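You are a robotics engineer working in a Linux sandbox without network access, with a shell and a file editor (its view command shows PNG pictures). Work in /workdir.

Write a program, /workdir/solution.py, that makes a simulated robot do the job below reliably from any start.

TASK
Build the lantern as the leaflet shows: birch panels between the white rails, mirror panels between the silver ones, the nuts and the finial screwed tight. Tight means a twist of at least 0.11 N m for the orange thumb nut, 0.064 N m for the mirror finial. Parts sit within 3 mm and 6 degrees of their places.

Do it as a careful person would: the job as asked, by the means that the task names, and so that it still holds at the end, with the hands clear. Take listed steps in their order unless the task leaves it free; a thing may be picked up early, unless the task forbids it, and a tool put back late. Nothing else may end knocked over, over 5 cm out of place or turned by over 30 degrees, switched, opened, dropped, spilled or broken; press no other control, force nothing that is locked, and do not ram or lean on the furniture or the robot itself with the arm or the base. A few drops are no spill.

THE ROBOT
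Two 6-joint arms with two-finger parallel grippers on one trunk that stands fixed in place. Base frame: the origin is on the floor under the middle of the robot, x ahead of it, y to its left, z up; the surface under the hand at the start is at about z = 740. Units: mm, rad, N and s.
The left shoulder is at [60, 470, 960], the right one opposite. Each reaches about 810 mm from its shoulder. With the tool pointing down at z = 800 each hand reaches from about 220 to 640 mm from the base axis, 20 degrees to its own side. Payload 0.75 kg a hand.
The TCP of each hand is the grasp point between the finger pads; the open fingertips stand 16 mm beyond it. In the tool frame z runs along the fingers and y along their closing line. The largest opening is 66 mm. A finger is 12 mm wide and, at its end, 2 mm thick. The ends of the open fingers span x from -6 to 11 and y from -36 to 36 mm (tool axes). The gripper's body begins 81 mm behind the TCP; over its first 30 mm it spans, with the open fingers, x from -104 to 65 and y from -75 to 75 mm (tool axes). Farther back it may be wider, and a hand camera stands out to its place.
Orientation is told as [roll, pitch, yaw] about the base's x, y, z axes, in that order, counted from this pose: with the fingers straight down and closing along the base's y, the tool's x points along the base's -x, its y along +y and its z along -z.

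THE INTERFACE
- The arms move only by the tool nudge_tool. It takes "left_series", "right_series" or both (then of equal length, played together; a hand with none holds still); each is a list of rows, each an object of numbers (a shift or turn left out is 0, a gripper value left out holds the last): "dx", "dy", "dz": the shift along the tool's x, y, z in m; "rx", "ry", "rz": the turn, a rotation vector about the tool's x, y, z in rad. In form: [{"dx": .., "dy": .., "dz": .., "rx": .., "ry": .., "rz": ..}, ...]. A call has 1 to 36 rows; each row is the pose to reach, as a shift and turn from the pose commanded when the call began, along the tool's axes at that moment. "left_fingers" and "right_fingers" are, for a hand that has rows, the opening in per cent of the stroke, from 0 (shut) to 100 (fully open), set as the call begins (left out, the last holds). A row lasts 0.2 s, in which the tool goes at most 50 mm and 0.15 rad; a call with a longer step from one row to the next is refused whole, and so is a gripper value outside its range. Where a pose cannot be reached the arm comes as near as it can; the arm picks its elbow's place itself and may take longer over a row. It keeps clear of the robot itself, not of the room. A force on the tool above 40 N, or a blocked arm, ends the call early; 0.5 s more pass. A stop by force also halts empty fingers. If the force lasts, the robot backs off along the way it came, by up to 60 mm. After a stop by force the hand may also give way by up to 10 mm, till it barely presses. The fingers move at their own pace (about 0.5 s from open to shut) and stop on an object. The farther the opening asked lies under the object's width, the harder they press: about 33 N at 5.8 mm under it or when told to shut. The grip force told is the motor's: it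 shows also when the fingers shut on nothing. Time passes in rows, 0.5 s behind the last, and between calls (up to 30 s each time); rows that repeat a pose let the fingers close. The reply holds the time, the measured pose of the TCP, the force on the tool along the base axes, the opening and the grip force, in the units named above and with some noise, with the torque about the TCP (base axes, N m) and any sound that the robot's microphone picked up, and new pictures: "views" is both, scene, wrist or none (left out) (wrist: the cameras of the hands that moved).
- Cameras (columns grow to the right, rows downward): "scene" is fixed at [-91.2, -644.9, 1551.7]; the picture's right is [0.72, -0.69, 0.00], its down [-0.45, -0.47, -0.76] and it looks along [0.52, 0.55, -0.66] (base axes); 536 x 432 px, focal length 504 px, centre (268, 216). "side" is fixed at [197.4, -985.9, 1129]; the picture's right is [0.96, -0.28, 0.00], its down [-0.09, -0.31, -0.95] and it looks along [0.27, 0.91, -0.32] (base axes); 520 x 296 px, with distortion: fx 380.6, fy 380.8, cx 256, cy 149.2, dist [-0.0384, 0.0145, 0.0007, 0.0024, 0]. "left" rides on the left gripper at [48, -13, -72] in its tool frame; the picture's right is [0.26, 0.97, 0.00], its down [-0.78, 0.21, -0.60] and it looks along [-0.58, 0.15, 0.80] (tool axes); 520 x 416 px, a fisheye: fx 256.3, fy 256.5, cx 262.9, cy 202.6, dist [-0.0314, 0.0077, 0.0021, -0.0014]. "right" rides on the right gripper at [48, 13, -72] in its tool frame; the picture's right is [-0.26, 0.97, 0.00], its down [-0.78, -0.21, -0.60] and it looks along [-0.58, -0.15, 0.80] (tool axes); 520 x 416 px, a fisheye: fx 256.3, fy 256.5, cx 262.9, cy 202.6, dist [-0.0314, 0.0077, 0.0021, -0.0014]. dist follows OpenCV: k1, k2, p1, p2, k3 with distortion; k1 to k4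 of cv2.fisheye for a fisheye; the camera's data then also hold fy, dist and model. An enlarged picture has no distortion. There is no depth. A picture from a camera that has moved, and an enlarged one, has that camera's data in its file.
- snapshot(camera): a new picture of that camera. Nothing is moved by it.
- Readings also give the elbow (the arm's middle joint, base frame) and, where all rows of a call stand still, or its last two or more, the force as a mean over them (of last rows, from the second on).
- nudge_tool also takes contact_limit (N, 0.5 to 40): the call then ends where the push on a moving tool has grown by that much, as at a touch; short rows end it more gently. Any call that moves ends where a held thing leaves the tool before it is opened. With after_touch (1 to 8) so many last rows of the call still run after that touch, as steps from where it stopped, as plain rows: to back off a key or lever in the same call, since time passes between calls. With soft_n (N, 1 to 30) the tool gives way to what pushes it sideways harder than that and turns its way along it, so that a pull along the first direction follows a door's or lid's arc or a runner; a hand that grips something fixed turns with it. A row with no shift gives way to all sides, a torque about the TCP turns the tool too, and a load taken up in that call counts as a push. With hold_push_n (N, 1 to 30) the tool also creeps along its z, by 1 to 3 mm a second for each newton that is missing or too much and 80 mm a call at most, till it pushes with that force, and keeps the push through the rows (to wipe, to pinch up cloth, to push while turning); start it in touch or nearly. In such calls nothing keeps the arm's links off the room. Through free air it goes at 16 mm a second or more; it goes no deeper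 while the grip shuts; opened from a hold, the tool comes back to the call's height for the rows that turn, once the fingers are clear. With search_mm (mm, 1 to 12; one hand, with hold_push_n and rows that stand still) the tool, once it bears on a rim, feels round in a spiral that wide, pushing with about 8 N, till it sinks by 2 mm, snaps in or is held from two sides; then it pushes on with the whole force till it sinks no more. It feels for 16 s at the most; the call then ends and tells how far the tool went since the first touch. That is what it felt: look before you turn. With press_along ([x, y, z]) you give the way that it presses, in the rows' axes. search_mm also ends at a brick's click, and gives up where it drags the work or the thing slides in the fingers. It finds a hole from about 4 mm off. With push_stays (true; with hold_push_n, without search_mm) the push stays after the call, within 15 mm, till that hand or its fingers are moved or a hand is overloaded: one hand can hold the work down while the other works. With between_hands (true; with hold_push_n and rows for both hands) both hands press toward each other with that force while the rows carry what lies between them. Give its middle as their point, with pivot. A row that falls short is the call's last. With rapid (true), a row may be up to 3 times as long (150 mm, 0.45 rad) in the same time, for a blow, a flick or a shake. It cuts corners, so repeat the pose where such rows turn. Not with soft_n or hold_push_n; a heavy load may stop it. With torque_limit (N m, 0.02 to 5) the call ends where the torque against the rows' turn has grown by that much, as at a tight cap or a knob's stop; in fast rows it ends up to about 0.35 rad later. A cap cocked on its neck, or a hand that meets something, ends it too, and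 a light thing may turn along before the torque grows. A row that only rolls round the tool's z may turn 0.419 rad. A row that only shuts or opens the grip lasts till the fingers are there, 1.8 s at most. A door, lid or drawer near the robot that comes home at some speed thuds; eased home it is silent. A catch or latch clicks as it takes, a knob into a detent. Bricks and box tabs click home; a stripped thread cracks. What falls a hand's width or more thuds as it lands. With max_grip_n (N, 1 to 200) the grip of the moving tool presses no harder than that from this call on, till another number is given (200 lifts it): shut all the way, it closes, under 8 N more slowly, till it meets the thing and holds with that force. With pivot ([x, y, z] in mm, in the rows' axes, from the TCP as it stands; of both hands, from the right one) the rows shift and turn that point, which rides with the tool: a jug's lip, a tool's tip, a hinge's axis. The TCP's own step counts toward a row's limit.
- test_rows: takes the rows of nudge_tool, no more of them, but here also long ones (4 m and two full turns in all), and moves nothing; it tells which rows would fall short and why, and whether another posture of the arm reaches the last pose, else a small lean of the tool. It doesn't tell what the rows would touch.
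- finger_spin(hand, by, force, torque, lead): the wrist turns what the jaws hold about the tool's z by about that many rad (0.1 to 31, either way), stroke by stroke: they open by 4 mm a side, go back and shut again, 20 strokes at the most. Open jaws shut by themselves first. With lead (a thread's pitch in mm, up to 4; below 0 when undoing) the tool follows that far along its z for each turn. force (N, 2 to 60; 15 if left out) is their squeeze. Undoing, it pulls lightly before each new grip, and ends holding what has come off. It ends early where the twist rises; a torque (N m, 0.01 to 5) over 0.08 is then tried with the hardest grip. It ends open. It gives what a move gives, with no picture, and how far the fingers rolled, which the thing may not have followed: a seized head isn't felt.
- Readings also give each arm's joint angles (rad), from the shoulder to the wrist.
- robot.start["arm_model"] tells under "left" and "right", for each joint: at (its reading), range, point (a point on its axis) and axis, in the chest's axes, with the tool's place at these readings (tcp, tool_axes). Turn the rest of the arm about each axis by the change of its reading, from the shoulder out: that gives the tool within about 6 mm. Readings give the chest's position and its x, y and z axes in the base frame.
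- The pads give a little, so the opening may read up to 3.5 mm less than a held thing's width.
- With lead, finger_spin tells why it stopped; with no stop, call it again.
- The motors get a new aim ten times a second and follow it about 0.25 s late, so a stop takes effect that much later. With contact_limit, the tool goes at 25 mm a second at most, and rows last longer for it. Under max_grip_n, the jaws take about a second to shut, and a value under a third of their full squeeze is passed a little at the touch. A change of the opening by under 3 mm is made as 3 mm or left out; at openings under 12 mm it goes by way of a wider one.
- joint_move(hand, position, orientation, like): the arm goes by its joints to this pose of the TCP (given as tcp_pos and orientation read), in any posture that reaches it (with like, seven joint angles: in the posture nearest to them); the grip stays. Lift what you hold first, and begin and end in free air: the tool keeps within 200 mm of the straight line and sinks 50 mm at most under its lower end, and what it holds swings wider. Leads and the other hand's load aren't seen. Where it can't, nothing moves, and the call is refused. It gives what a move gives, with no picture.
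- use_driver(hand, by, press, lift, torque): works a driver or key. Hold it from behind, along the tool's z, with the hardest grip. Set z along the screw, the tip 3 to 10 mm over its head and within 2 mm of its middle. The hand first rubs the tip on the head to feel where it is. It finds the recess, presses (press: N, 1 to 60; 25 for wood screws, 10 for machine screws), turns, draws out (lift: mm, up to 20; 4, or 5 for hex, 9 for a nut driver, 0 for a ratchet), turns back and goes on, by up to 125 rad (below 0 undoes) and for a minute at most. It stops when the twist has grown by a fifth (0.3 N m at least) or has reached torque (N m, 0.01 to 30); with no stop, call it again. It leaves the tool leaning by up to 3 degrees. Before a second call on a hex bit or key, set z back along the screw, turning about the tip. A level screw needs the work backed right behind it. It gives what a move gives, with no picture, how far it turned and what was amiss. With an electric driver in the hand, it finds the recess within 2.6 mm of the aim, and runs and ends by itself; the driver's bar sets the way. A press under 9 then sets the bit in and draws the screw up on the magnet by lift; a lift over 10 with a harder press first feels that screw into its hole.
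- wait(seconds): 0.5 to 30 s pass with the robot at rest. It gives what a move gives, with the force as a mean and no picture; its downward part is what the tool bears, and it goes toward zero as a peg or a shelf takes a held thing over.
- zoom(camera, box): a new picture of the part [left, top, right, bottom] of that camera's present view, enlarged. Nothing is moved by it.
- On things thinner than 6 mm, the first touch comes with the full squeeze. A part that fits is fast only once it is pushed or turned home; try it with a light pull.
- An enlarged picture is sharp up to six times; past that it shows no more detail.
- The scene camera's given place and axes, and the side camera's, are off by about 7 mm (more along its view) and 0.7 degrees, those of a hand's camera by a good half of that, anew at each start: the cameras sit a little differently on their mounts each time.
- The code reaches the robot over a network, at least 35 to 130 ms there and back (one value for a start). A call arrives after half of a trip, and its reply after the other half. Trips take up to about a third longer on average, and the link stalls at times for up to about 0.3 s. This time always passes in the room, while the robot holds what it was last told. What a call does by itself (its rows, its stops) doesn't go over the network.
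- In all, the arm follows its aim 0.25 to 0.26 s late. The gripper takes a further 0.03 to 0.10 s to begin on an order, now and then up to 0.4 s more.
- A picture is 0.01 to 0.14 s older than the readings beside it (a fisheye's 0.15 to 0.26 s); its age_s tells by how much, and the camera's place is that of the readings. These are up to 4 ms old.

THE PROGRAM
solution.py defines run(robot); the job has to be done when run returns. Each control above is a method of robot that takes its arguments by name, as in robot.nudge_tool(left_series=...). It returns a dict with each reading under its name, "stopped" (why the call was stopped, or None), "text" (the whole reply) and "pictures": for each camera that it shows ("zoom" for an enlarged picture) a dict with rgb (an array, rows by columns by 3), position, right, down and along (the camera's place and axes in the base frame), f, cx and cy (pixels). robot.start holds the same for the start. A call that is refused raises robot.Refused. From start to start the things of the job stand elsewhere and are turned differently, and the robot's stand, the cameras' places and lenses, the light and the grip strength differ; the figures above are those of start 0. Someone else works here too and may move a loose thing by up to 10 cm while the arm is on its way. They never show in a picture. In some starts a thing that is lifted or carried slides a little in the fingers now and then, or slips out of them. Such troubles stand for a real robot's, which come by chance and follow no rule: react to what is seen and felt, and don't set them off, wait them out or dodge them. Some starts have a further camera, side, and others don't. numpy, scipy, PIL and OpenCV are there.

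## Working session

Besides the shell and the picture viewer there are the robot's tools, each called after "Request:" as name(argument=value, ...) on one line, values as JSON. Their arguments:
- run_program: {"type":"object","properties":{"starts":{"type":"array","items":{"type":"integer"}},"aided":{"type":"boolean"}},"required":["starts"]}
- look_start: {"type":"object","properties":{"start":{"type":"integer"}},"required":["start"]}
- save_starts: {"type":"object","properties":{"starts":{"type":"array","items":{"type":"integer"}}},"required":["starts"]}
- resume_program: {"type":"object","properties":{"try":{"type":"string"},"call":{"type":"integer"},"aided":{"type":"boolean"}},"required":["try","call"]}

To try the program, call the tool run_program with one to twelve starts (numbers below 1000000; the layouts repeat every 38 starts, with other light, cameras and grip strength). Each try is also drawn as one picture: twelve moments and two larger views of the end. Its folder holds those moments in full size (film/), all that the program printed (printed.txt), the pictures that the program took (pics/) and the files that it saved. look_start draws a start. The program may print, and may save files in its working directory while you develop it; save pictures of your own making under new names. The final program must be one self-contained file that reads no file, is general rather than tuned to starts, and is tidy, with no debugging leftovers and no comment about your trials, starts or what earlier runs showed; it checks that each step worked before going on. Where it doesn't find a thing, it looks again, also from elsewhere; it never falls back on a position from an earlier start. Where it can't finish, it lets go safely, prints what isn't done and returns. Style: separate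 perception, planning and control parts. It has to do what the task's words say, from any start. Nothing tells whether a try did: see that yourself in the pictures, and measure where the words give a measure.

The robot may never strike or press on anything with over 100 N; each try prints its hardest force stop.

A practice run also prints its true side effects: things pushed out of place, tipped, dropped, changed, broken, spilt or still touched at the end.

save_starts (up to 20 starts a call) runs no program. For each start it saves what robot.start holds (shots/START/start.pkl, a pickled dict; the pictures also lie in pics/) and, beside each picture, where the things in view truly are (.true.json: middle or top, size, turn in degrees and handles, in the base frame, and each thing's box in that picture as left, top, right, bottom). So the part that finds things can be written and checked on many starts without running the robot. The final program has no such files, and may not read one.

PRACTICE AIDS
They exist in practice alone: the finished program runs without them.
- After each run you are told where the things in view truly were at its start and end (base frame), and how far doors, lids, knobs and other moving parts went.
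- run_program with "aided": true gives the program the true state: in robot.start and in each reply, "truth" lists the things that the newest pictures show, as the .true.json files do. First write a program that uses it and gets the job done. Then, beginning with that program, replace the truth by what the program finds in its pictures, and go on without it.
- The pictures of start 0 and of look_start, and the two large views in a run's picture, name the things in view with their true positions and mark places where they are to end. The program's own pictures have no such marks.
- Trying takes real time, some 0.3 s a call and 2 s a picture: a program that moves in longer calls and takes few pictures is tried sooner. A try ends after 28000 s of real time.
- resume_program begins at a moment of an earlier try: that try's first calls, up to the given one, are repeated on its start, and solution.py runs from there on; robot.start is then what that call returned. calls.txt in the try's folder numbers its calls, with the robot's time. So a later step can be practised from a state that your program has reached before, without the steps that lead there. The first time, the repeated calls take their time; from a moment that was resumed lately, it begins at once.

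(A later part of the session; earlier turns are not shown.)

```bash
cd /workdir && cat src/l_arm.py src/n_look.py
```

```text
class Arm:
    """One arm with its hand and camera, working in the world's axes."""

    PAD_GIVE = 4.5

    def __init__(self, link, side, world):
        self.link, self.side, self.world = link, side, world
        self.drive = Drive(link, side)
        self.lens = View(link.robot.start["pictures"][side])
        self.other = self.load = None

    @property
    def calibration(self):
        return self.world.calibration

    @property
    def tool(self):
        return self.calibration.tool(self.side, self.drive.q)

    @property
    def goal(self):
        return self.calibration.tool(self.side, self.drive.goal)

    @property
    def held(self):
        """The pose of what the hand holds."""
        return self.tool @ self.load.in_hand

    def holding(self, pose):
        """The tool's pose at which what the hand holds is at a pose."""
        return pose @ inverse(self.load.in_hand)

    @property
    def hand(self):
        return Hand(self.side, self.drive.q, self.drive.opening, self.load)

    def room(self, *without, alone=False):
        return self.world.room(self.side, [] if alone else [self.other.hand], without)

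    def readings(self, tool):
        q = self.calibration.readings(self.side, tool)
        if q is None:
            raise Trouble("a pose is out of reach")
        return q

    def line(self, *tools):
        """The postures along straight lines through poses of the tool."""
        path = []
        for start, end in zip((self.goal, *tools), tools):
            count = int(max(np.array(gap(start, end)) / [8, 0.05])) + 1
            path += [self.readings(blend(start, end, step / count)) for step in range(1, count + 1)]
        return path

    def feels(self, width):
        """Whether the shut fingers have something of a width between them."""
        return self.drive.opening > max(1., width - self.PAD_GIVE)

    def _check(self, reply):
        """Raises what went wrong in a move, if anything did."""
        if self.load and not self.feels(self.load.grasp.width):
            lost, self.load = self.load.thing, None
            lost.pose = self.tool
            raise Lost(lost, "the %s slipped out of the fingers" % lost.kind.name)
        if reply["stopped"]:
            raise Trouble("the %s arm was stopped: %s" % (self.side, reply["stopped"]))

    def follow(self, path, **options):
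        self._check(self.drive.follow(path, **options))

    def glide(self, *tools, **options):
        """Goes along straight lines through poses of the tool."""
        self.follow(self.line(*tools), **options)

    def can_travel(self, q):
        return self.room().route(self.drive.goal, q, STROKE, self.load) is not None

    def travel(self, q, opening=None, **options):
        """Goes to a posture by a free way."""
        widest = max(self.drive.opening, opening or 0)
        route = self.room().route(self.drive.goal, q, widest, self.load)
        if route is None:
            raise Blocked("no free way for the %s arm" % self.side)
        self.follow(route, opening=opening, **options)
        off = np.abs(self.drive.q - q).max()
        note("travel", self.side, len(route), off * 1e3, self.drive.sure)
        if off > 0.04 or not self.drive.sure:
            self.drive.restart(q)

    def _step_to(self, point, target):
        """The turns of the three big joints that take a point of the hand to a target."""
        q, step = self.drive.q, np.zeros(6)
        for _ in range(3):
            tool = self.calibration.tool(self.side, q + step)
            slopes = tool[:3, :3] @ (adjoint(shift(*-point)) @ jacobian(self.side, q + step))[:3, :3]
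            step[:3] += np.linalg.solve(slopes, target - apply(tool, point))
        return step, slopes

    def aim(self, point, target, hover, tolerance, tries=8):
        """Sets a point of the hand over a target, so that the shoulder alone can take it there.

        Only the shoulder moves without jerks, and the wrist's joints are the worst.
        """
        for _ in range(tries):
            step, slopes = self._step_to(point, target)
            sideways = slopes[:2] - np.outer(slopes[:2, 1], slopes[2] / slopes[2, 1])
            misses = np.linalg.norm(sideways, axis=0) * np.abs(step[:3])
            height = slopes[2, 1] * -step[1]
            note("aim", self.side, misses * np.sign(step[:3]), height)
            step[:3] *= misses > np.array([0.7, np.inf, 1.]) * tolerance
            if abs(height - hover) > hover / 2:
                step[1] = (hover - height) / slopes[2, 1]
            if not step.any():
                break
            self._check(self.drive.trim(step))

    def dip(self, point, height):
        """Takes a point of the hand to a height with the shoulder alone."""
        here = apply(self.tool, point)
        rate = self._step_to(point, here)[1][2, 1]
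        step = np.array([0, (height - here[2]) / rate, 0, 0, 0, 0])
        self._check(self.drive.trim(step, rows=1 + int(abs(height - here[2]) / 4)))

    def grip(self, force=FULL_GRIP):
        self.drive.work_fingers(0., max_grip_n=force)

    def let_go(self, opening):
        self.load = None
        self.drive.work_fingers(opening)

    def back_out(self, by=None):
        """Goes straight up from wherever the hand is."""
        self.drive.relax()
        self.drive.follow(self.room().climb(self.drive.goal, self.drive.opening, self.load, by), speed=55.)

    def twist(self, axis):
        """The torque that is read about the vertical through a point (N m), the joints' friction included."""
        force, torque = (self.calibration.root[:3, :3] @ self.link.reply[self.side + name]
                         for name in ("_force", "_wrist_torque"))
        return (torque + np.cross(self.tool[:3, 3] - axis, force) / 1000)[2]

    def view_of(self, picture):
        q = self.drive.q
        tool = self.calibration.tool(self.side, q)
        blockers = [fingers(self.drive.opening).grown(1.5).at(tool),
                    hand_solids(self.other.side, self.other.drive.opening).grown(1.5).at(self.other.tool)]
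        view = View(picture, tool @ self.calibration.mount[self.side], self.calibration.camera_cov(self.side, q),
                    Solids.join(blockers))
        view.side, view.q = self.side, q
        return view

    def wide_picture(self):
        return self.link.call("snapshot", camera=self.side)["pictures"][self.side]

    def wide_view(self):
        return self.view_of(self.wide_picture())

    def close_view(self, points):
        """An enlarged view that takes in the given points, as far as the camera can."""
        pixels = self.lens.pixels(apply(inverse(self.calibration.camera(self.side, self.drive.q)), points))
        size = np.array(self.lens.rgb.shape[1::-1])
        low, high = np.clip(pixels.min(0), 0, size), np.clip(pixels.max(0), 0, size)
        half = np.clip((high - low).max() / 2 + 6, 42, size.min() / 2)
        middle = np.clip((low + high) / 2, half, size - half)
        frame = np.r_[middle - half, middle + half].tolist()
        return self.view_of(self.link.call("zoom", camera=self.side, box=frame)["pictures"]["zoom"])


class Screw:
    """Turns a threaded part down stroke by stroke, clockwise as seen from above.

    `angle` is how far the hand has turned within its sweep and `left` how far the part has yet to
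    turn, both in degrees. The last strokes end with the fingers slipping, so the grip sets the twist.
    """

    CATCH, TEST, OVERRUN = 60, 30, 540
    PUSH, RAISE = 5., 1.5
    FAST, SLOW = 1.4, 0.4

    def __init__(self, arm, put):
        self.arm, self.put, self.kind, self.grasp = arm, put, arm.load.thing.kind, arm.load.grasp
        self.thread, self.hold, self.sweep = self.kind.thread, inverse(arm.load.in_hand), round(put.sweep / DEG)
        self.angle, self.left = 0, self.thread.turn

    def pose(self, angle, left):
        return shift(z=self.thread.pitch * max(left, 0) / 360) @ self.put.pose @ turn_z(-angle * DEG)

    def tool(self, over):
        return shift(z=over) @ self.pose(self.angle, self.left) @ self.hold

    def _swing(self, angle, left, over, **options):
        count = 2 + abs(angle - self.angle) // 6
        steps = np.linspace((self.angle, self.left), (angle, left), count)
        path = [self.arm.readings(shift(z=over) @ self.pose(*step) @ self.hold) for step in steps]
        self.angle, self.left = angle, left
        self.arm.follow(path, **options)

    def start(self):
        """Turns the part a little under a light push, for the thread to catch."""
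        by = min(self.CATCH, self.sweep)
        self._swing(by, self.left - by, -self.PUSH, speed=80.)

    def turn(self, by, spin):
        """Grips the part and turns it on."""
        by = min(by, self.sweep - self.angle)
        wait = 2 if self.thread.grip == FULL_GRIP else 4
        self._swing(self.angle + by, self.left - by, 0., spin=spin, wait=wait, opening=0., max_grip_n=self.thread.grip)
        note("stroke", self.angle, self.left, self.arm.drive.opening, self.arm.twist(self.put.pose[:3, 3]), (self.arm.tool @ inverse(self.hold))[:3, 3] - self.pose(self.angle, self.left)[:3, 3])
        if not self.arm.feels(self.grasp.width):
            raise Trouble("the fingers came off the %s" % self.kind.name)

    def turn_back(self):
        """Lets go, and turns back to the first angle at which the fingers fit on the part again."""
        self.hold = self.grasp.tool
        angle = self.angle % (360 // self.kind.folds) if self.kind.folds else 0
        self._swing(angle, self.left, self.RAISE, spin=self.FAST, wait=2, opening=self.put.opening)
        note("back", (self.arm.tool @ inverse(self.hold))[:3, 3] - self.pose(self.angle, self.left)[:3, 3])

    def run_down(self):
        wrist = np.linalg.norm(apply(self.hold, (0, 0, -HAND))[:2])
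        while self.left > 0:
            if self.angle == self.sweep:
                self.turn_back()
            self.turn(self.left, min(self.FAST, np.sqrt(110 / (wrist + 1))))

    def tighten_round(self):
        """Tight once two short strokes have taken the twist, over what the same stroke reads with open fingers."""
        axis, passed = self.put.pose[:3, 3], 0
        self.turn_back()
        self._swing(self.TEST, self.left, 0., spin=self.SLOW)
        idle = self.arm.twist(axis)
        while passed < 2 and self.left > -self.OVERRUN:
            self.turn_back()
            self.turn(self.TEST, self.SLOW)
            note("twist", self.arm.twist(axis) - idle, idle)
            passed += self.arm.twist(axis) - idle > self.thread.twist
        return passed == 2

    def tighten_square(self):
        """Tight once the part stays behind and its corners force the fingers apart."""
        while self.left > -self.OVERRUN:
            if self.angle == self.sweep:
                self.turn_back()
            self.turn(self.TEST, self.SLOW)
            if self.arm.drive.opening > self.grasp.width + 1.5:
                return True
        return False

    def drive_home(self):
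        self.run_down()
        if not (self.tighten_square() if self.kind.folds else self.tighten_round()):
            raise Trouble("the %s doesn't get tight" % self.kind.name)


# ======================================================================
# The job: looking for parts and at them
# ======================================================================

class Lookout(Bench):
    """Finds the parts, and measures them on the mat, in the hand and in their places."""

    SURVEY = {"right": ((-110, -30), (-110, -200), (-110, -380), (90, -380), (90, -200), (90, -30)),
              "left": ((-110, 30), (-110, 200), (-110, 350), (90, 350), (90, 200), (90, 30))}
    TABLE = box((-220, 200), (-490, 430), (0,))
    OFF_TABLE = box((-900, -235), (-900, 900), (-50, 200))
    # The merits at which a fallen part counts as found: the longer the search, the less is asked.
    SURE, LIKELY, MAYBE = 1.3, 1.15, 1.02

    def missing(self):
        things = self.world.things + [arm.load.thing for arm in self.arms.values() if arm.load]
        return Counter(KIT) - Counter(thing.kind for thing in things)

    def look_over(self, arm, spots, distance, swing=0.):
        views = []
        for spot in spots:
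            q = look_posture(arm.room(alone=True), spot, distance, swing, -5 * DEG)
            if q is not None:
                self.go(arm, q, opening=STROKE, rest=1)
                views.append(arm.wide_view())
                self.anchor(views[-1])
        return views

    def strike_out(self, views):
        """Forgets the loose parts that the views show to be gone."""
        for thing in [thing for kind in KIT for thing in self.world.loose(kind)]:
            among = [self.renewed(view).among(self.world.solids([thing])) for view in views]
            result = fit_resting(thing.kind, thing.pose, among, 2., rests_flat(thing.kind, thing.pose))
            note("still", thing.kind.name, result.match, result.count) if result.match < 0.5 and result.count else None
            if result.count > 100 and result.match < 0.35:
                self.world.things.remove(thing)

    def take_stock(self, views, region, least_fallen=None):
        """Adds the missing parts that the views show in a region, with fallen ones if a merit is given for them."""
        views, world = [self.renewed(view) for view in views], self.world
        keep("stock", views=views, region=region, wanted=self.missing(), things=world.things, root=self.calibration.root, truth=Dev.truth)
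        among = [view.among(world.parts()) for view in views]
        taken = Solids.join([world.parts(), Solids.of([world.from_robot(self.OFF_TABLE)])])
        for kind, pose in find_things(among, region, self.missing(), taken, least_fallen):
            world.things.append(Thing(kind, pose))
            if kind in STANDS and not least_fallen:
                world.things.append(Thing(STANDS[kind], pose))
        note("missing", {kind.name: count for kind, count in self.missing().items()})

    def survey(self, views=(), fallen=True):
        """Looks over the whole table, again from elsewhere while something is missing."""
        views = list(views)
        for distance, swing, offset, merit in ((340, 0, 0, self.LIKELY), (270, 25, 45, self.LIKELY), (290, -25, -45, self.MAYBE)):
            for side, arm in self.arms.items():
                spots = [self.world.from_robot((ahead + offset / 2, aside + offset, 0)) for ahead, aside in self.SURVEY[side]]
                views += self.look_over(arm, spots, distance, swing * DEG)
            if fallen:
                self.strike_out(views[-16:])
            self.take_stock(views[-16:], self.world.from_robot(self.TABLE), merit if fallen else None)
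            if not self.missing():
                break

    def search(self, place, merits=(SURE, LIKELY)):
        """Looks round a place for what is missing, from farther afield for each merit."""
        arm = min(self.arms.values(), key=lambda arm: np.linalg.norm(place - self.calibration.shoulder(arm.side)))
        views, middle = [], np.r_[place[:2], 0]
        for merit, (radius, turn, swing) in zip(merits, ((80., 0, 0), (125., 45, 25))):
            if self.missing():
                views += self.look_over(arm, middle + corners(4, radius, 0., turn * DEG), 280., swing * DEG)
                self.take_stock(views, middle + box((-2, 2), (-2, 2), (0,)) * radius, merit)

    def check_on(self, arm, thing):
        """Measures a loose part with the camera of the hand that is about to take it."""
        kind = thing.kind
        if any(sits_in(slot, thing.pose) for slot in self.world.slots):
            if self.check_place(thing, 0.35) is None:
                raise Lost(thing, "the %s isn't in its slot" % kind.name)
            thing.pose = levelled(thing.pose, FLOOR)
            return
        view = arm.close_view(apply(thing.pose, kind.skin * [1.1, 1.1, 1])).among(self.world.solids([thing]))
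        result = fit_seen(kind, thing.pose, view)
        note("seen", kind.name, result.match, result.worst, result.count, tw(inverse(thing.pose) @ result.pose))
        keep("seen", views=[view], kind=kind, pose=result.pose, guess=thing.pose)
        if result.match < 0.45 or result.count < 20 or result.worst < 0.2 and not upright(thing.pose):
            raise Lost(thing, "the %s isn't where it was" % kind.name)
        thing.pose = levelled(result.pose) if upright(result.pose) else result.pose

    def close_views(self, thing):
        """Both cameras' enlarged views of a part. At the lantern they take that in too, and are anchored on it."""
        points, views = apply(thing.pose, thing.kind.skin * [1.2, 1.2, 1.1]), []
        if in_lantern(thing.pose):
            points = np.vstack([points] + [other.solids.points for other in self.world.placed()])
            self.calibration.allow_slip()
        for arm in self.arms.values():
            view = arm.close_view(points)
            if in_lantern(thing.pose):
                self.anchor(view, thing)
            views.append(view.among(self.world.solids([thing])))
        return views

    def check_load(self, arm):
        """Measures how a part sits in a hand."""
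        thing = arm.load.thing
        thing.pose = arm.held
        views = self.close_views(thing)
        result = fit_held(thing.kind, arm.tool, arm.load.in_hand, views)
        note("held", thing.kind.name, result.match, result.count, result.pose[:3, 3] - arm.held[:3, 3], tw(inverse(arm.held) @ result.pose)[3:], np.sqrt(np.diag(result.cov))[:3])
        keep("held", views=views, kind=thing.kind, pose=result.pose, guess=arm.held, tool=arm.tool)
        if result.match > 0.4 and result.count > 15:
            arm.load = arm.load._replace(in_hand=inverse(arm.tool) @ result.pose)

    def check_place(self, thing, least_match=0.45):
        """Measures a part that has been let go. Returns its pose, or None if it isn't about where it should be."""
        views = self.close_views(thing)
        result = fit_placed(thing.kind, thing.pose, views)
        note("placed", thing.kind.name, result.match, result.count, tw(inverse(thing.pose) @ result.pose), np.sqrt(np.diag(result.cov))[:3])
        keep("placed", views=views, kind=thing.kind, pose=result.pose, guess=thing.pose)
        return result.pose if result.match > least_match and result.count > 15 else None
```

```bash
cd /workdir && cat src/h_world.py src/k_control.py
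```

```text
# ======================================================================
# Planning: what stands where, and free ways through it
# ======================================================================

class Trouble(Exception):
    """A step didn't work."""


class Hopeless(Exception):
    """The job can't be finished."""


class Blocked(Trouble):
    """An arm has no free way."""


class Lost(Trouble):
    """A part isn't where it was thought to be."""

    def __init__(self, thing, text):
        super().__init__(text)
        self.thing = thing


class Thing:
    """Something on the table. It is `placed` once it is a part of the lantern."""

    def __init__(self, kind, pose, placed=False):
        self.kind, self.pose, self.placed = kind, pose, placed

    @property
    def skin(self):
        return apply(self.pose, self.kind.skin)

    @property
    def solids(self):
        return self.kind.solids.at(self.pose)


Load = namedtuple("Load", "thing in_hand grasp")
Hand = namedtuple("Hand", "side q opening load")


class World:
    """The things on the table, and how much room they and the other arm leave a hand."""

    LEAFLET_FOOT, LEAFLET_LEAN = 205., 0.3
    ARM_RADIUS = 40.
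    CLUTTER, OVER_ALL = 14., 146.
    MAT = (-150., 150.), (-430., 300.)

    def __init__(self, calibration):
        self.calibration = calibration
        self.things = [Thing(BASE, np.eye(4), placed=True)]
        self.slots = []

    def from_robot(self, points):
        """Points given from the middle of the base along the robot's axes: ahead, aside and up."""
        return np.asarray(points, float) @ self.calibration.root[:3, :3].T

    def loose(self, kind):
        return [thing for thing in self.things if thing.kind is kind and not thing.placed]

    def placed(self, kind=None):
        return [thing for thing in self.things if thing.placed and kind in (None, thing.kind)]

    def lift(self, thing):
        """Takes a part off the table. A stand that it leaves behind is where the part was last seen."""
        self.things.remove(thing)
        for stand in self.loose(STANDS.get(thing.kind)):
            if upright(thing.pose) and gap(stand.pose, thing.pose)[0] < 5:
                stand.pose = levelled(thing.pose, 0.)

    def vacant(self, place):
        """Whether no other part is in the way of one at a place."""
        others = [thing for thing in self.things if thing.kind in KIT]
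        middle = apply(place.pose, place.kind.skin * [1, 0.5, 1])
        return Solids.join([thing.solids for thing in others]).distance(middle).min() > 2

    def solids(self, without=()):
        return Solids.join([thing.solids for thing in self.things if thing not in without])

    def arm_points(self, hand):
        """Points on a hand and what it holds, and points along the middle of its arm."""
        tool = self.calibration.tool(hand.side, hand.q)
        joints = apply(self.calibration.root, chain(hand.side, hand.q)[1])
        skin = [apply(tool, hand_skin(hand.side, hand.opening))]
        if hand.load:
            skin.append(apply(tool @ hand.load.in_hand, hand.load.thing.kind.skin))
        return np.vstack(skin), np.vstack([np.linspace(joints[1], joints[2], 8), np.linspace(joints[2], joints[3], 10)])

    def parts(self, without=()):
        """The solids of all things but the stands."""
        return self.solids([*without, *(thing for thing in self.things if thing.kind in STANDS.values())])

    def room(self, side, others=(), without=()):
        return Room(self, side, others, without)


class Room:
    """Tells for one hand how far it, and what it holds, would be from everything else."""

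    FAR = 30.
    PALM_MARGIN, OTHER_ARM_MARGIN = 5., 20.

    def __init__(self, world, side, others, without):
        self.world, self.side, self.calibration = world, side, world.calibration
        self.points = np.vstack([thing.skin for thing in world.things if thing not in without]
                                + [apply(self.calibration.root, BODY_SKIN)])
        self.others = [world.arm_points(hand) for hand in others]
        self.ahead = self.calibration.root[:3, 0]

    def readings(self, tool):
        """The joints' readings for a pose of the tool; None unless they are well within range."""
        q = self.calibration.readings(self.side, tool)
        return q if q is not None and (q > JOINT_LOW).all() and (q < JOINT_HIGH).all() else None

    def _distance(self, solids, points):
        low, high = solids.points.min(0) - self.FAR, solids.points.max(0) + self.FAR
        points = points[((points > low) & (points < high)).all(1)]
        return solids.distance(points).min() if len(points) else self.FAR

    def clearance(self, tool, opening, load=None, low=False):
        """The least gap round the hand at a pose. If `low`, the fingers may come down to the mat."""
        palm, front = PALM[self.side].grown(self.PALM_MARGIN).at(tool), fingers(opening).at(tool)
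        if load:
            front = Solids.join([front, load.thing.kind.solids.at(tool @ load.in_hand)])
        solids = Solids.join([palm, front])
        behind = solids.points @ self.ahead - World.LEAFLET_LEAN * solids.points[:, 2]
        gaps = [self.FAR, palm.points[:, 2].min() - World.CLUTTER, World.LEAFLET_FOOT - behind.max(),
                self._distance(solids, self.points)]
        if not low:
            gaps.append(front.points[:, 2].min() - World.CLUTTER)
        return min(gaps + self._gaps_to_others(solids))

    def _gaps_to_others(self, solids):
        return [gap_ for skin, links in self.others for gap_ in
                (solids.distance(links).min() - World.ARM_RADIUS - self.OTHER_ARM_MARGIN,
                 self._distance(solids.grown(self.OTHER_ARM_MARGIN / 2), skin))]

    def elbow_room(self, tool):
        """The gap to the other arm with the hand at a pose."""
        return min([self.FAR] + self._gaps_to_others(hand_solids(self.side, STROKE).at(tool)))

    def climb(self, q, opening, load, by=None):
        """Postures straight up from one, by so much or till the hand and its load are over all, within reach."""
        tool = self.calibration.tool(self.side, q)
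        lowest = self.world.arm_points(Hand(self.side, q, opening, load))[0][:, 2].min()
        path = [q]
        for rise in np.arange(15, (by or World.OVER_ALL - lowest) + 15, 15):
            higher = self.readings(shift(z=rise) @ tool)
            if higher is None or np.abs(higher - path[-1]).max() > 0.2 or self.elbow_room(shift(z=rise) @ tool) < 0:
                break
            path.append(higher)
        return path

    def route(self, start, end, opening, load=None):
        """A free way between two postures, with a wide margin if there is one; or None."""
        return self._route(start, end, opening, load, 18.) or self._route(start, end, opening, load, 9.)

    def _route(self, start, end, opening, load, margin):
        """Straight up, across in joint space, and straight down.

        The middle is lifted at the shoulder where it has to be.
        """
        def gap_at(q):
            return self.clearance(self.calibration.tool(self.side, q), opening, load)

        def free(a, b):
            size, done = np.abs(b - a) @ LEVERS, 0.
            gap_a, gap_b = (gap_at(q) if any(q is end for end in ends) else margin + 2 for q in (a, b))
            while done < size:
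                room = gap_at(a + (b - a) * done / size)
                if room < min(margin, gap_a - 2 + 0.1 * done, gap_b - 2 + 0.1 * (size - done)):
                    return False
                done += max(12., 1.3 * room)
            return True

        def exits(q):
            path = self.climb(q, opening, load)
            least = min(margin, gap_at(q)) - 2
            path = path[:1] + list(itertools.takewhile(lambda higher: gap_at(higher) > least, path[1:]))
            return [path, path[:1]] if len(path) > 1 else [path]

        ends = [start, end]
        if np.abs(end - start) @ LEVERS < 150 and free(start, end):
            return [end]
        lifts = (0., 0.04, 0.12, 0.25, 0.4, 0.6)
        for up, down in itertools.product(exits(start), exits(end)):
            ends = [up[-1], down[-1]]
            for extra in sorted(itertools.product(lifts, lifts), key=sum):
                a, b = (q - [0, lift, 0, 0, 0, 0] if lift else q for q, lift in zip(ends, extra))
                if free(a, b) and free(ends[0], a) and free(b, ends[1]):
                    return up[1:] + [a, b] + down[::-1]
        return None


def camera_aimed(side, target, distance, orientation):
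    """The tool's pose at which the camera has a target well clear of the fingers."""
    ray = np.array([-0.29, -0.12 * SIGN[side], 0.95])
    return shift(*target) @ orientation @ shift(*-(camera_mount(side)[:3, 3] + distance * ray))


def bearing_from(room, target):
    """The azimuth in which a hand's shoulder has a place."""
    return heading(np.asarray(target) - room.calibration.shoulder(room.side))


def look_posture(room, target, distance, swing=0., tilt=0., roll=0.):
    """A free posture for looking at a place, as near as may be to the one wished for; or None."""
    changes = itertools.product((0, 25, -25, 50, -50), (0, 8, -8, 16, 24, 32, 40, 50), (0, 40, 90))
    for aside, lower, back in sorted(changes, key=lambda c: abs(c[0]) / 2 + abs(c[1]) + c[2] / 4):
        orientation = lean(bearing_from(room, target) + swing + aside * DEG, tilt + lower * DEG, roll)
        tool = camera_aimed(room.side, target, distance + back, orientation)
        q = room.readings(tool)
        if q is not None and room.clearance(tool, STROKE) > 20:
            return q
    return None


def watch_postures(room, points, blockers, across):
    """Free postures whose camera sees the points across another line of sight, with their merits, the best first."""
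    target, options = points.mean(0), []
    for swing, tilt, distance in itertools.product(range(-60, 61, 20), (15, 30, 42, 52), (190, 230, 290)):
        tool = camera_aimed(room.side, target, distance, lean(bearing_from(room, target) + swing * DEG, tilt * DEG))
        q = room.readings(tool)
        if q is not None:
            options.append((watch_merit(tool @ camera_mount(room.side), points, blockers, across) - abs(swing) / 200,
                            tool, q))
    options.sort(key=lambda option: -option[0])
    return list(itertools.islice(((merit, q) for merit, tool, q in options if room.clearance(tool, STROKE) > 18), 8))


def watch_merit(camera, points, blockers, across):
    ray = points.mean(0) - camera[:3, 3]
    distance = np.linalg.norm(ray)
    return 4 * (~blockers.hide(camera[:3, 3], points)).mean() - 1.5 * (ray @ across / distance) ** 2 - distance / 200


# ======================================================================
# Control: the arms
# ======================================================================

class Link:
    """Passes calls on to the robot and keeps the newest readings."""

    def __init__(self, robot):
        self.robot, self.reply = robot, robot.start

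    def call(self, name, **arguments):
        try:
            reply = getattr(self.robot, name)(**arguments)
        except self.robot.Refused as refusal:
            raise Trouble("the robot refused %s: %s" % (name, refusal))
        if "left_tcp_pos" in reply:
            self.reply = reply
        return reply

    def pose(self, side):
        roll, pitch, yaw = self.reply[side + "_orientation"]
        return shift(*self.reply[side + "_tcp_pos"]) @ turn_z(yaw) @ turn_y(pitch) @ turn_x(roll) @ TOOL_DOWN

    def joints(self, side):
        """The joints' readings, refined by the reading of the tool's pose."""
        q = np.delete(self.reply[side + "_joint angles"], 2)
        weights = 1 / np.r_[[0.17] * 3, [0.8e-3] * 3]
        slopes = jacobian(side, q) * weights[:, None]
        miss = to_twist(inverse(forward(side, q)) @ self.pose(side)) * weights
        return q + np.linalg.solve(slopes.T @ slopes + np.eye(6) / 0.6e-3 ** 2, slopes.T @ miss)


class Play:
    """How far each joint rests from its command: it sags, and friction holds it back.

    `bearing` is 1 or -1 for a joint that is being dragged one way or the other.
    """

    SAG = np.array([0, 3.0, 2.2, 6., 6., 6.]) * 1e-3
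    FRICTION = np.array([1.5, 3., 6., 4., 4., 5.]) * 1e-3
    FRICTION_UNDER_LOAD = np.array([0, 1.7, 0, 0, 0, 0]) * 1e-3
    TAKE_UP = 1.2e-3

    def __init__(self, side):
        self.side, self.bearing = side, np.zeros(6)

    def lag(self, q):
        torques = weight_torques(self.side, q)
        return self.SAG * torques - self.bearing * (self.FRICTION + self.FRICTION_UNDER_LOAD * np.abs(torques))

    def command(self, previous, q):
        """The command that takes the joints on from one posture to the next."""
        self.bearing = np.clip(self.bearing + (q - previous) / self.TAKE_UP, -1, 1)
        return q - self.lag(q)


class Drive:
    """Moves one arm so that its joints' readings follow a path.

    The robot takes steps from its last command, so that command is kept count of. After a stop it
    is only guessed, and the drive isn't `sure` till it is restarted.
    """

    ROW_TIME, ROW_STEP, SPIN = 0.2, np.array([49, 0.147]), 0.68

    def __init__(self, link, side):
        self.link, self.side, self.play = link, side, Play(side)
        self.goal = self.command = self.q
        self.sure = False

    @property
    def q(self):
        return self.link.joints(self.side)

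    @property
    def opening(self):
        return self.link.reply[self.side + "_gripper_width"]

    def _rest_at(self, q):
        self.play.bearing[:] = 0
        self.goal, self.command = q, q - self.play.lag(q)

    def restart(self, q):
        """Commands a posture outright. For free air."""
        self._rest_at(q)
        aim = forward(self.side, self.command)
        r = aim @ TOOL_DOWN
        orientation = [np.arctan2(r[2, 1], r[2, 2]), -np.arcsin(r[2, 0]), np.arctan2(r[1, 0], r[0, 0])]
        reply = self.link.call("joint_move", hand=self.side, position=aim[:3, 3].tolist(),
                               orientation=[float(angle) for angle in orientation], like=np.insert(q, 2, 0).tolist())
        self.sure = not reply["stopped"]

    def timed(self, path, speed, spin):
        """One posture a row along a path, gently gaining and losing speed."""
        path = np.array([self.goal] + list(path))
        path = np.vstack([path[:1]] + [np.linspace(a, b, 2 + int(np.abs(b - a).max() / 0.08))[1:]
                                       for a, b in zip(path, path[1:])])
        tools = [forward(self.side, q) for q in path]
        steps = np.c_[[gap(a, b) for a, b in zip(tools, tools[1:])], np.abs(np.diff(path, axis=0)).max(1)]
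        limits = np.array([speed, spin, 1.6 * spin]) * self.ROW_TIME
        rows = np.r_[0, np.cumsum((steps / limits).max(1) + 1e-9)]
        for count in itertools.count(max(1, int(rows[-1]))):
            middles = np.arange(count) + 0.5
            paces = np.minimum(1, np.minimum(middles / 1.5, (count - middles) / 2))
            if paces.sum() >= rows[-1]:
                marks = np.cumsum(paces) / paces.sum() * rows[-1]
                return list(np.array([np.interp(marks, rows, column) for column in path.T]).T)

    def _nudge(self, twists, opening=None, **options):
        rows = [dict(zip(("dx", "dy", "dz", "rx", "ry", "rz"), (twist / [1e3, 1e3, 1e3, 1, 1, 1]).tolist()))
                for twist in twists]
        if opening is not None:
            options[self.side + "_fingers"] = float(np.clip(100 * opening / STROKE, 0, 100))
        reply = self.link.call("nudge_tool", **{self.side + "_series": rows}, **options)
        if reply["stopped"]:
            self._rest_at(self.q)
            self.sure = False
        return reply

    def send(self, postures, **options):
        """Plays one posture a row. Returns the last reply; after a stop the rest is left out."""
        commands = [self.play.command(*pair) for pair in zip([self.goal, *postures], postures)]
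        self.goal = postures[-1]
        return self._command(commands, **options)

    def _command(self, commands, **options):
        aims, self.command = [forward(self.side, self.command)], commands[-1]
        for command in commands:
            aim = forward(self.side, command)
            parts = int(max(np.array(gap(aims[-1], aim)) / self.ROW_STEP) / (3 if options.get("rapid") else 1)) + 1
            aims += [blend(aims[-1], aim, part / parts) for part in range(1, parts + 1)]
        while True:
            twists = [to_twist(inverse(aims[0]) @ aim) for aim in aims[1:37]]
            twists = list(itertools.takewhile(lambda twist: np.linalg.norm(twist[3:]) < 2.9, twists))
            reply, aims = self._nudge(twists, **options), aims[len(twists):]
            if reply["stopped"] or len(aims) == 1:
                return reply

    def follow(self, path, speed=220., spin=None, wait=0, rest=0, **options):
        """Follows a path of postures. It may wait for some rows before that, and rest for some after."""
        spin = spin or min(self.SPIN, speed / 90)
        if spin > self.SPIN:
            options["rapid"] = True
        postures = self.timed(path, speed, spin)
        return self.send([self.goal] * wait + postures + postures[-1:] * rest, **options)

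    def work_fingers(self, opening, **options):
        return self._nudge([np.zeros(6)], opening, **options)

    def trim(self, step, rows=1):
        """Turns some joints by a small step from where they are, and lets the others rest.

        A joint that has stuck harder than expected gets its step on top of its last command.
        """
        self.goal, self.play.bearing = self.q + step, np.sign(step)
        expected, further = self.goal - self.play.lag(self.goal), self.command + step
        end = np.where(step * (further - expected) > 0, further, expected)
        start = np.where(step == 0, end, self.command + np.sign(step) * np.maximum(abs(end - self.command) - abs(step), 0))
        return self._command(list(np.linspace(start, end, rows + 1)[1:]))

    def relax(self):
        """Takes any push off, by commanding the posture that the arm is in."""
        self.play.bearing[:] = 0
        self.goal = self.q
        return self.send([self.goal])
```

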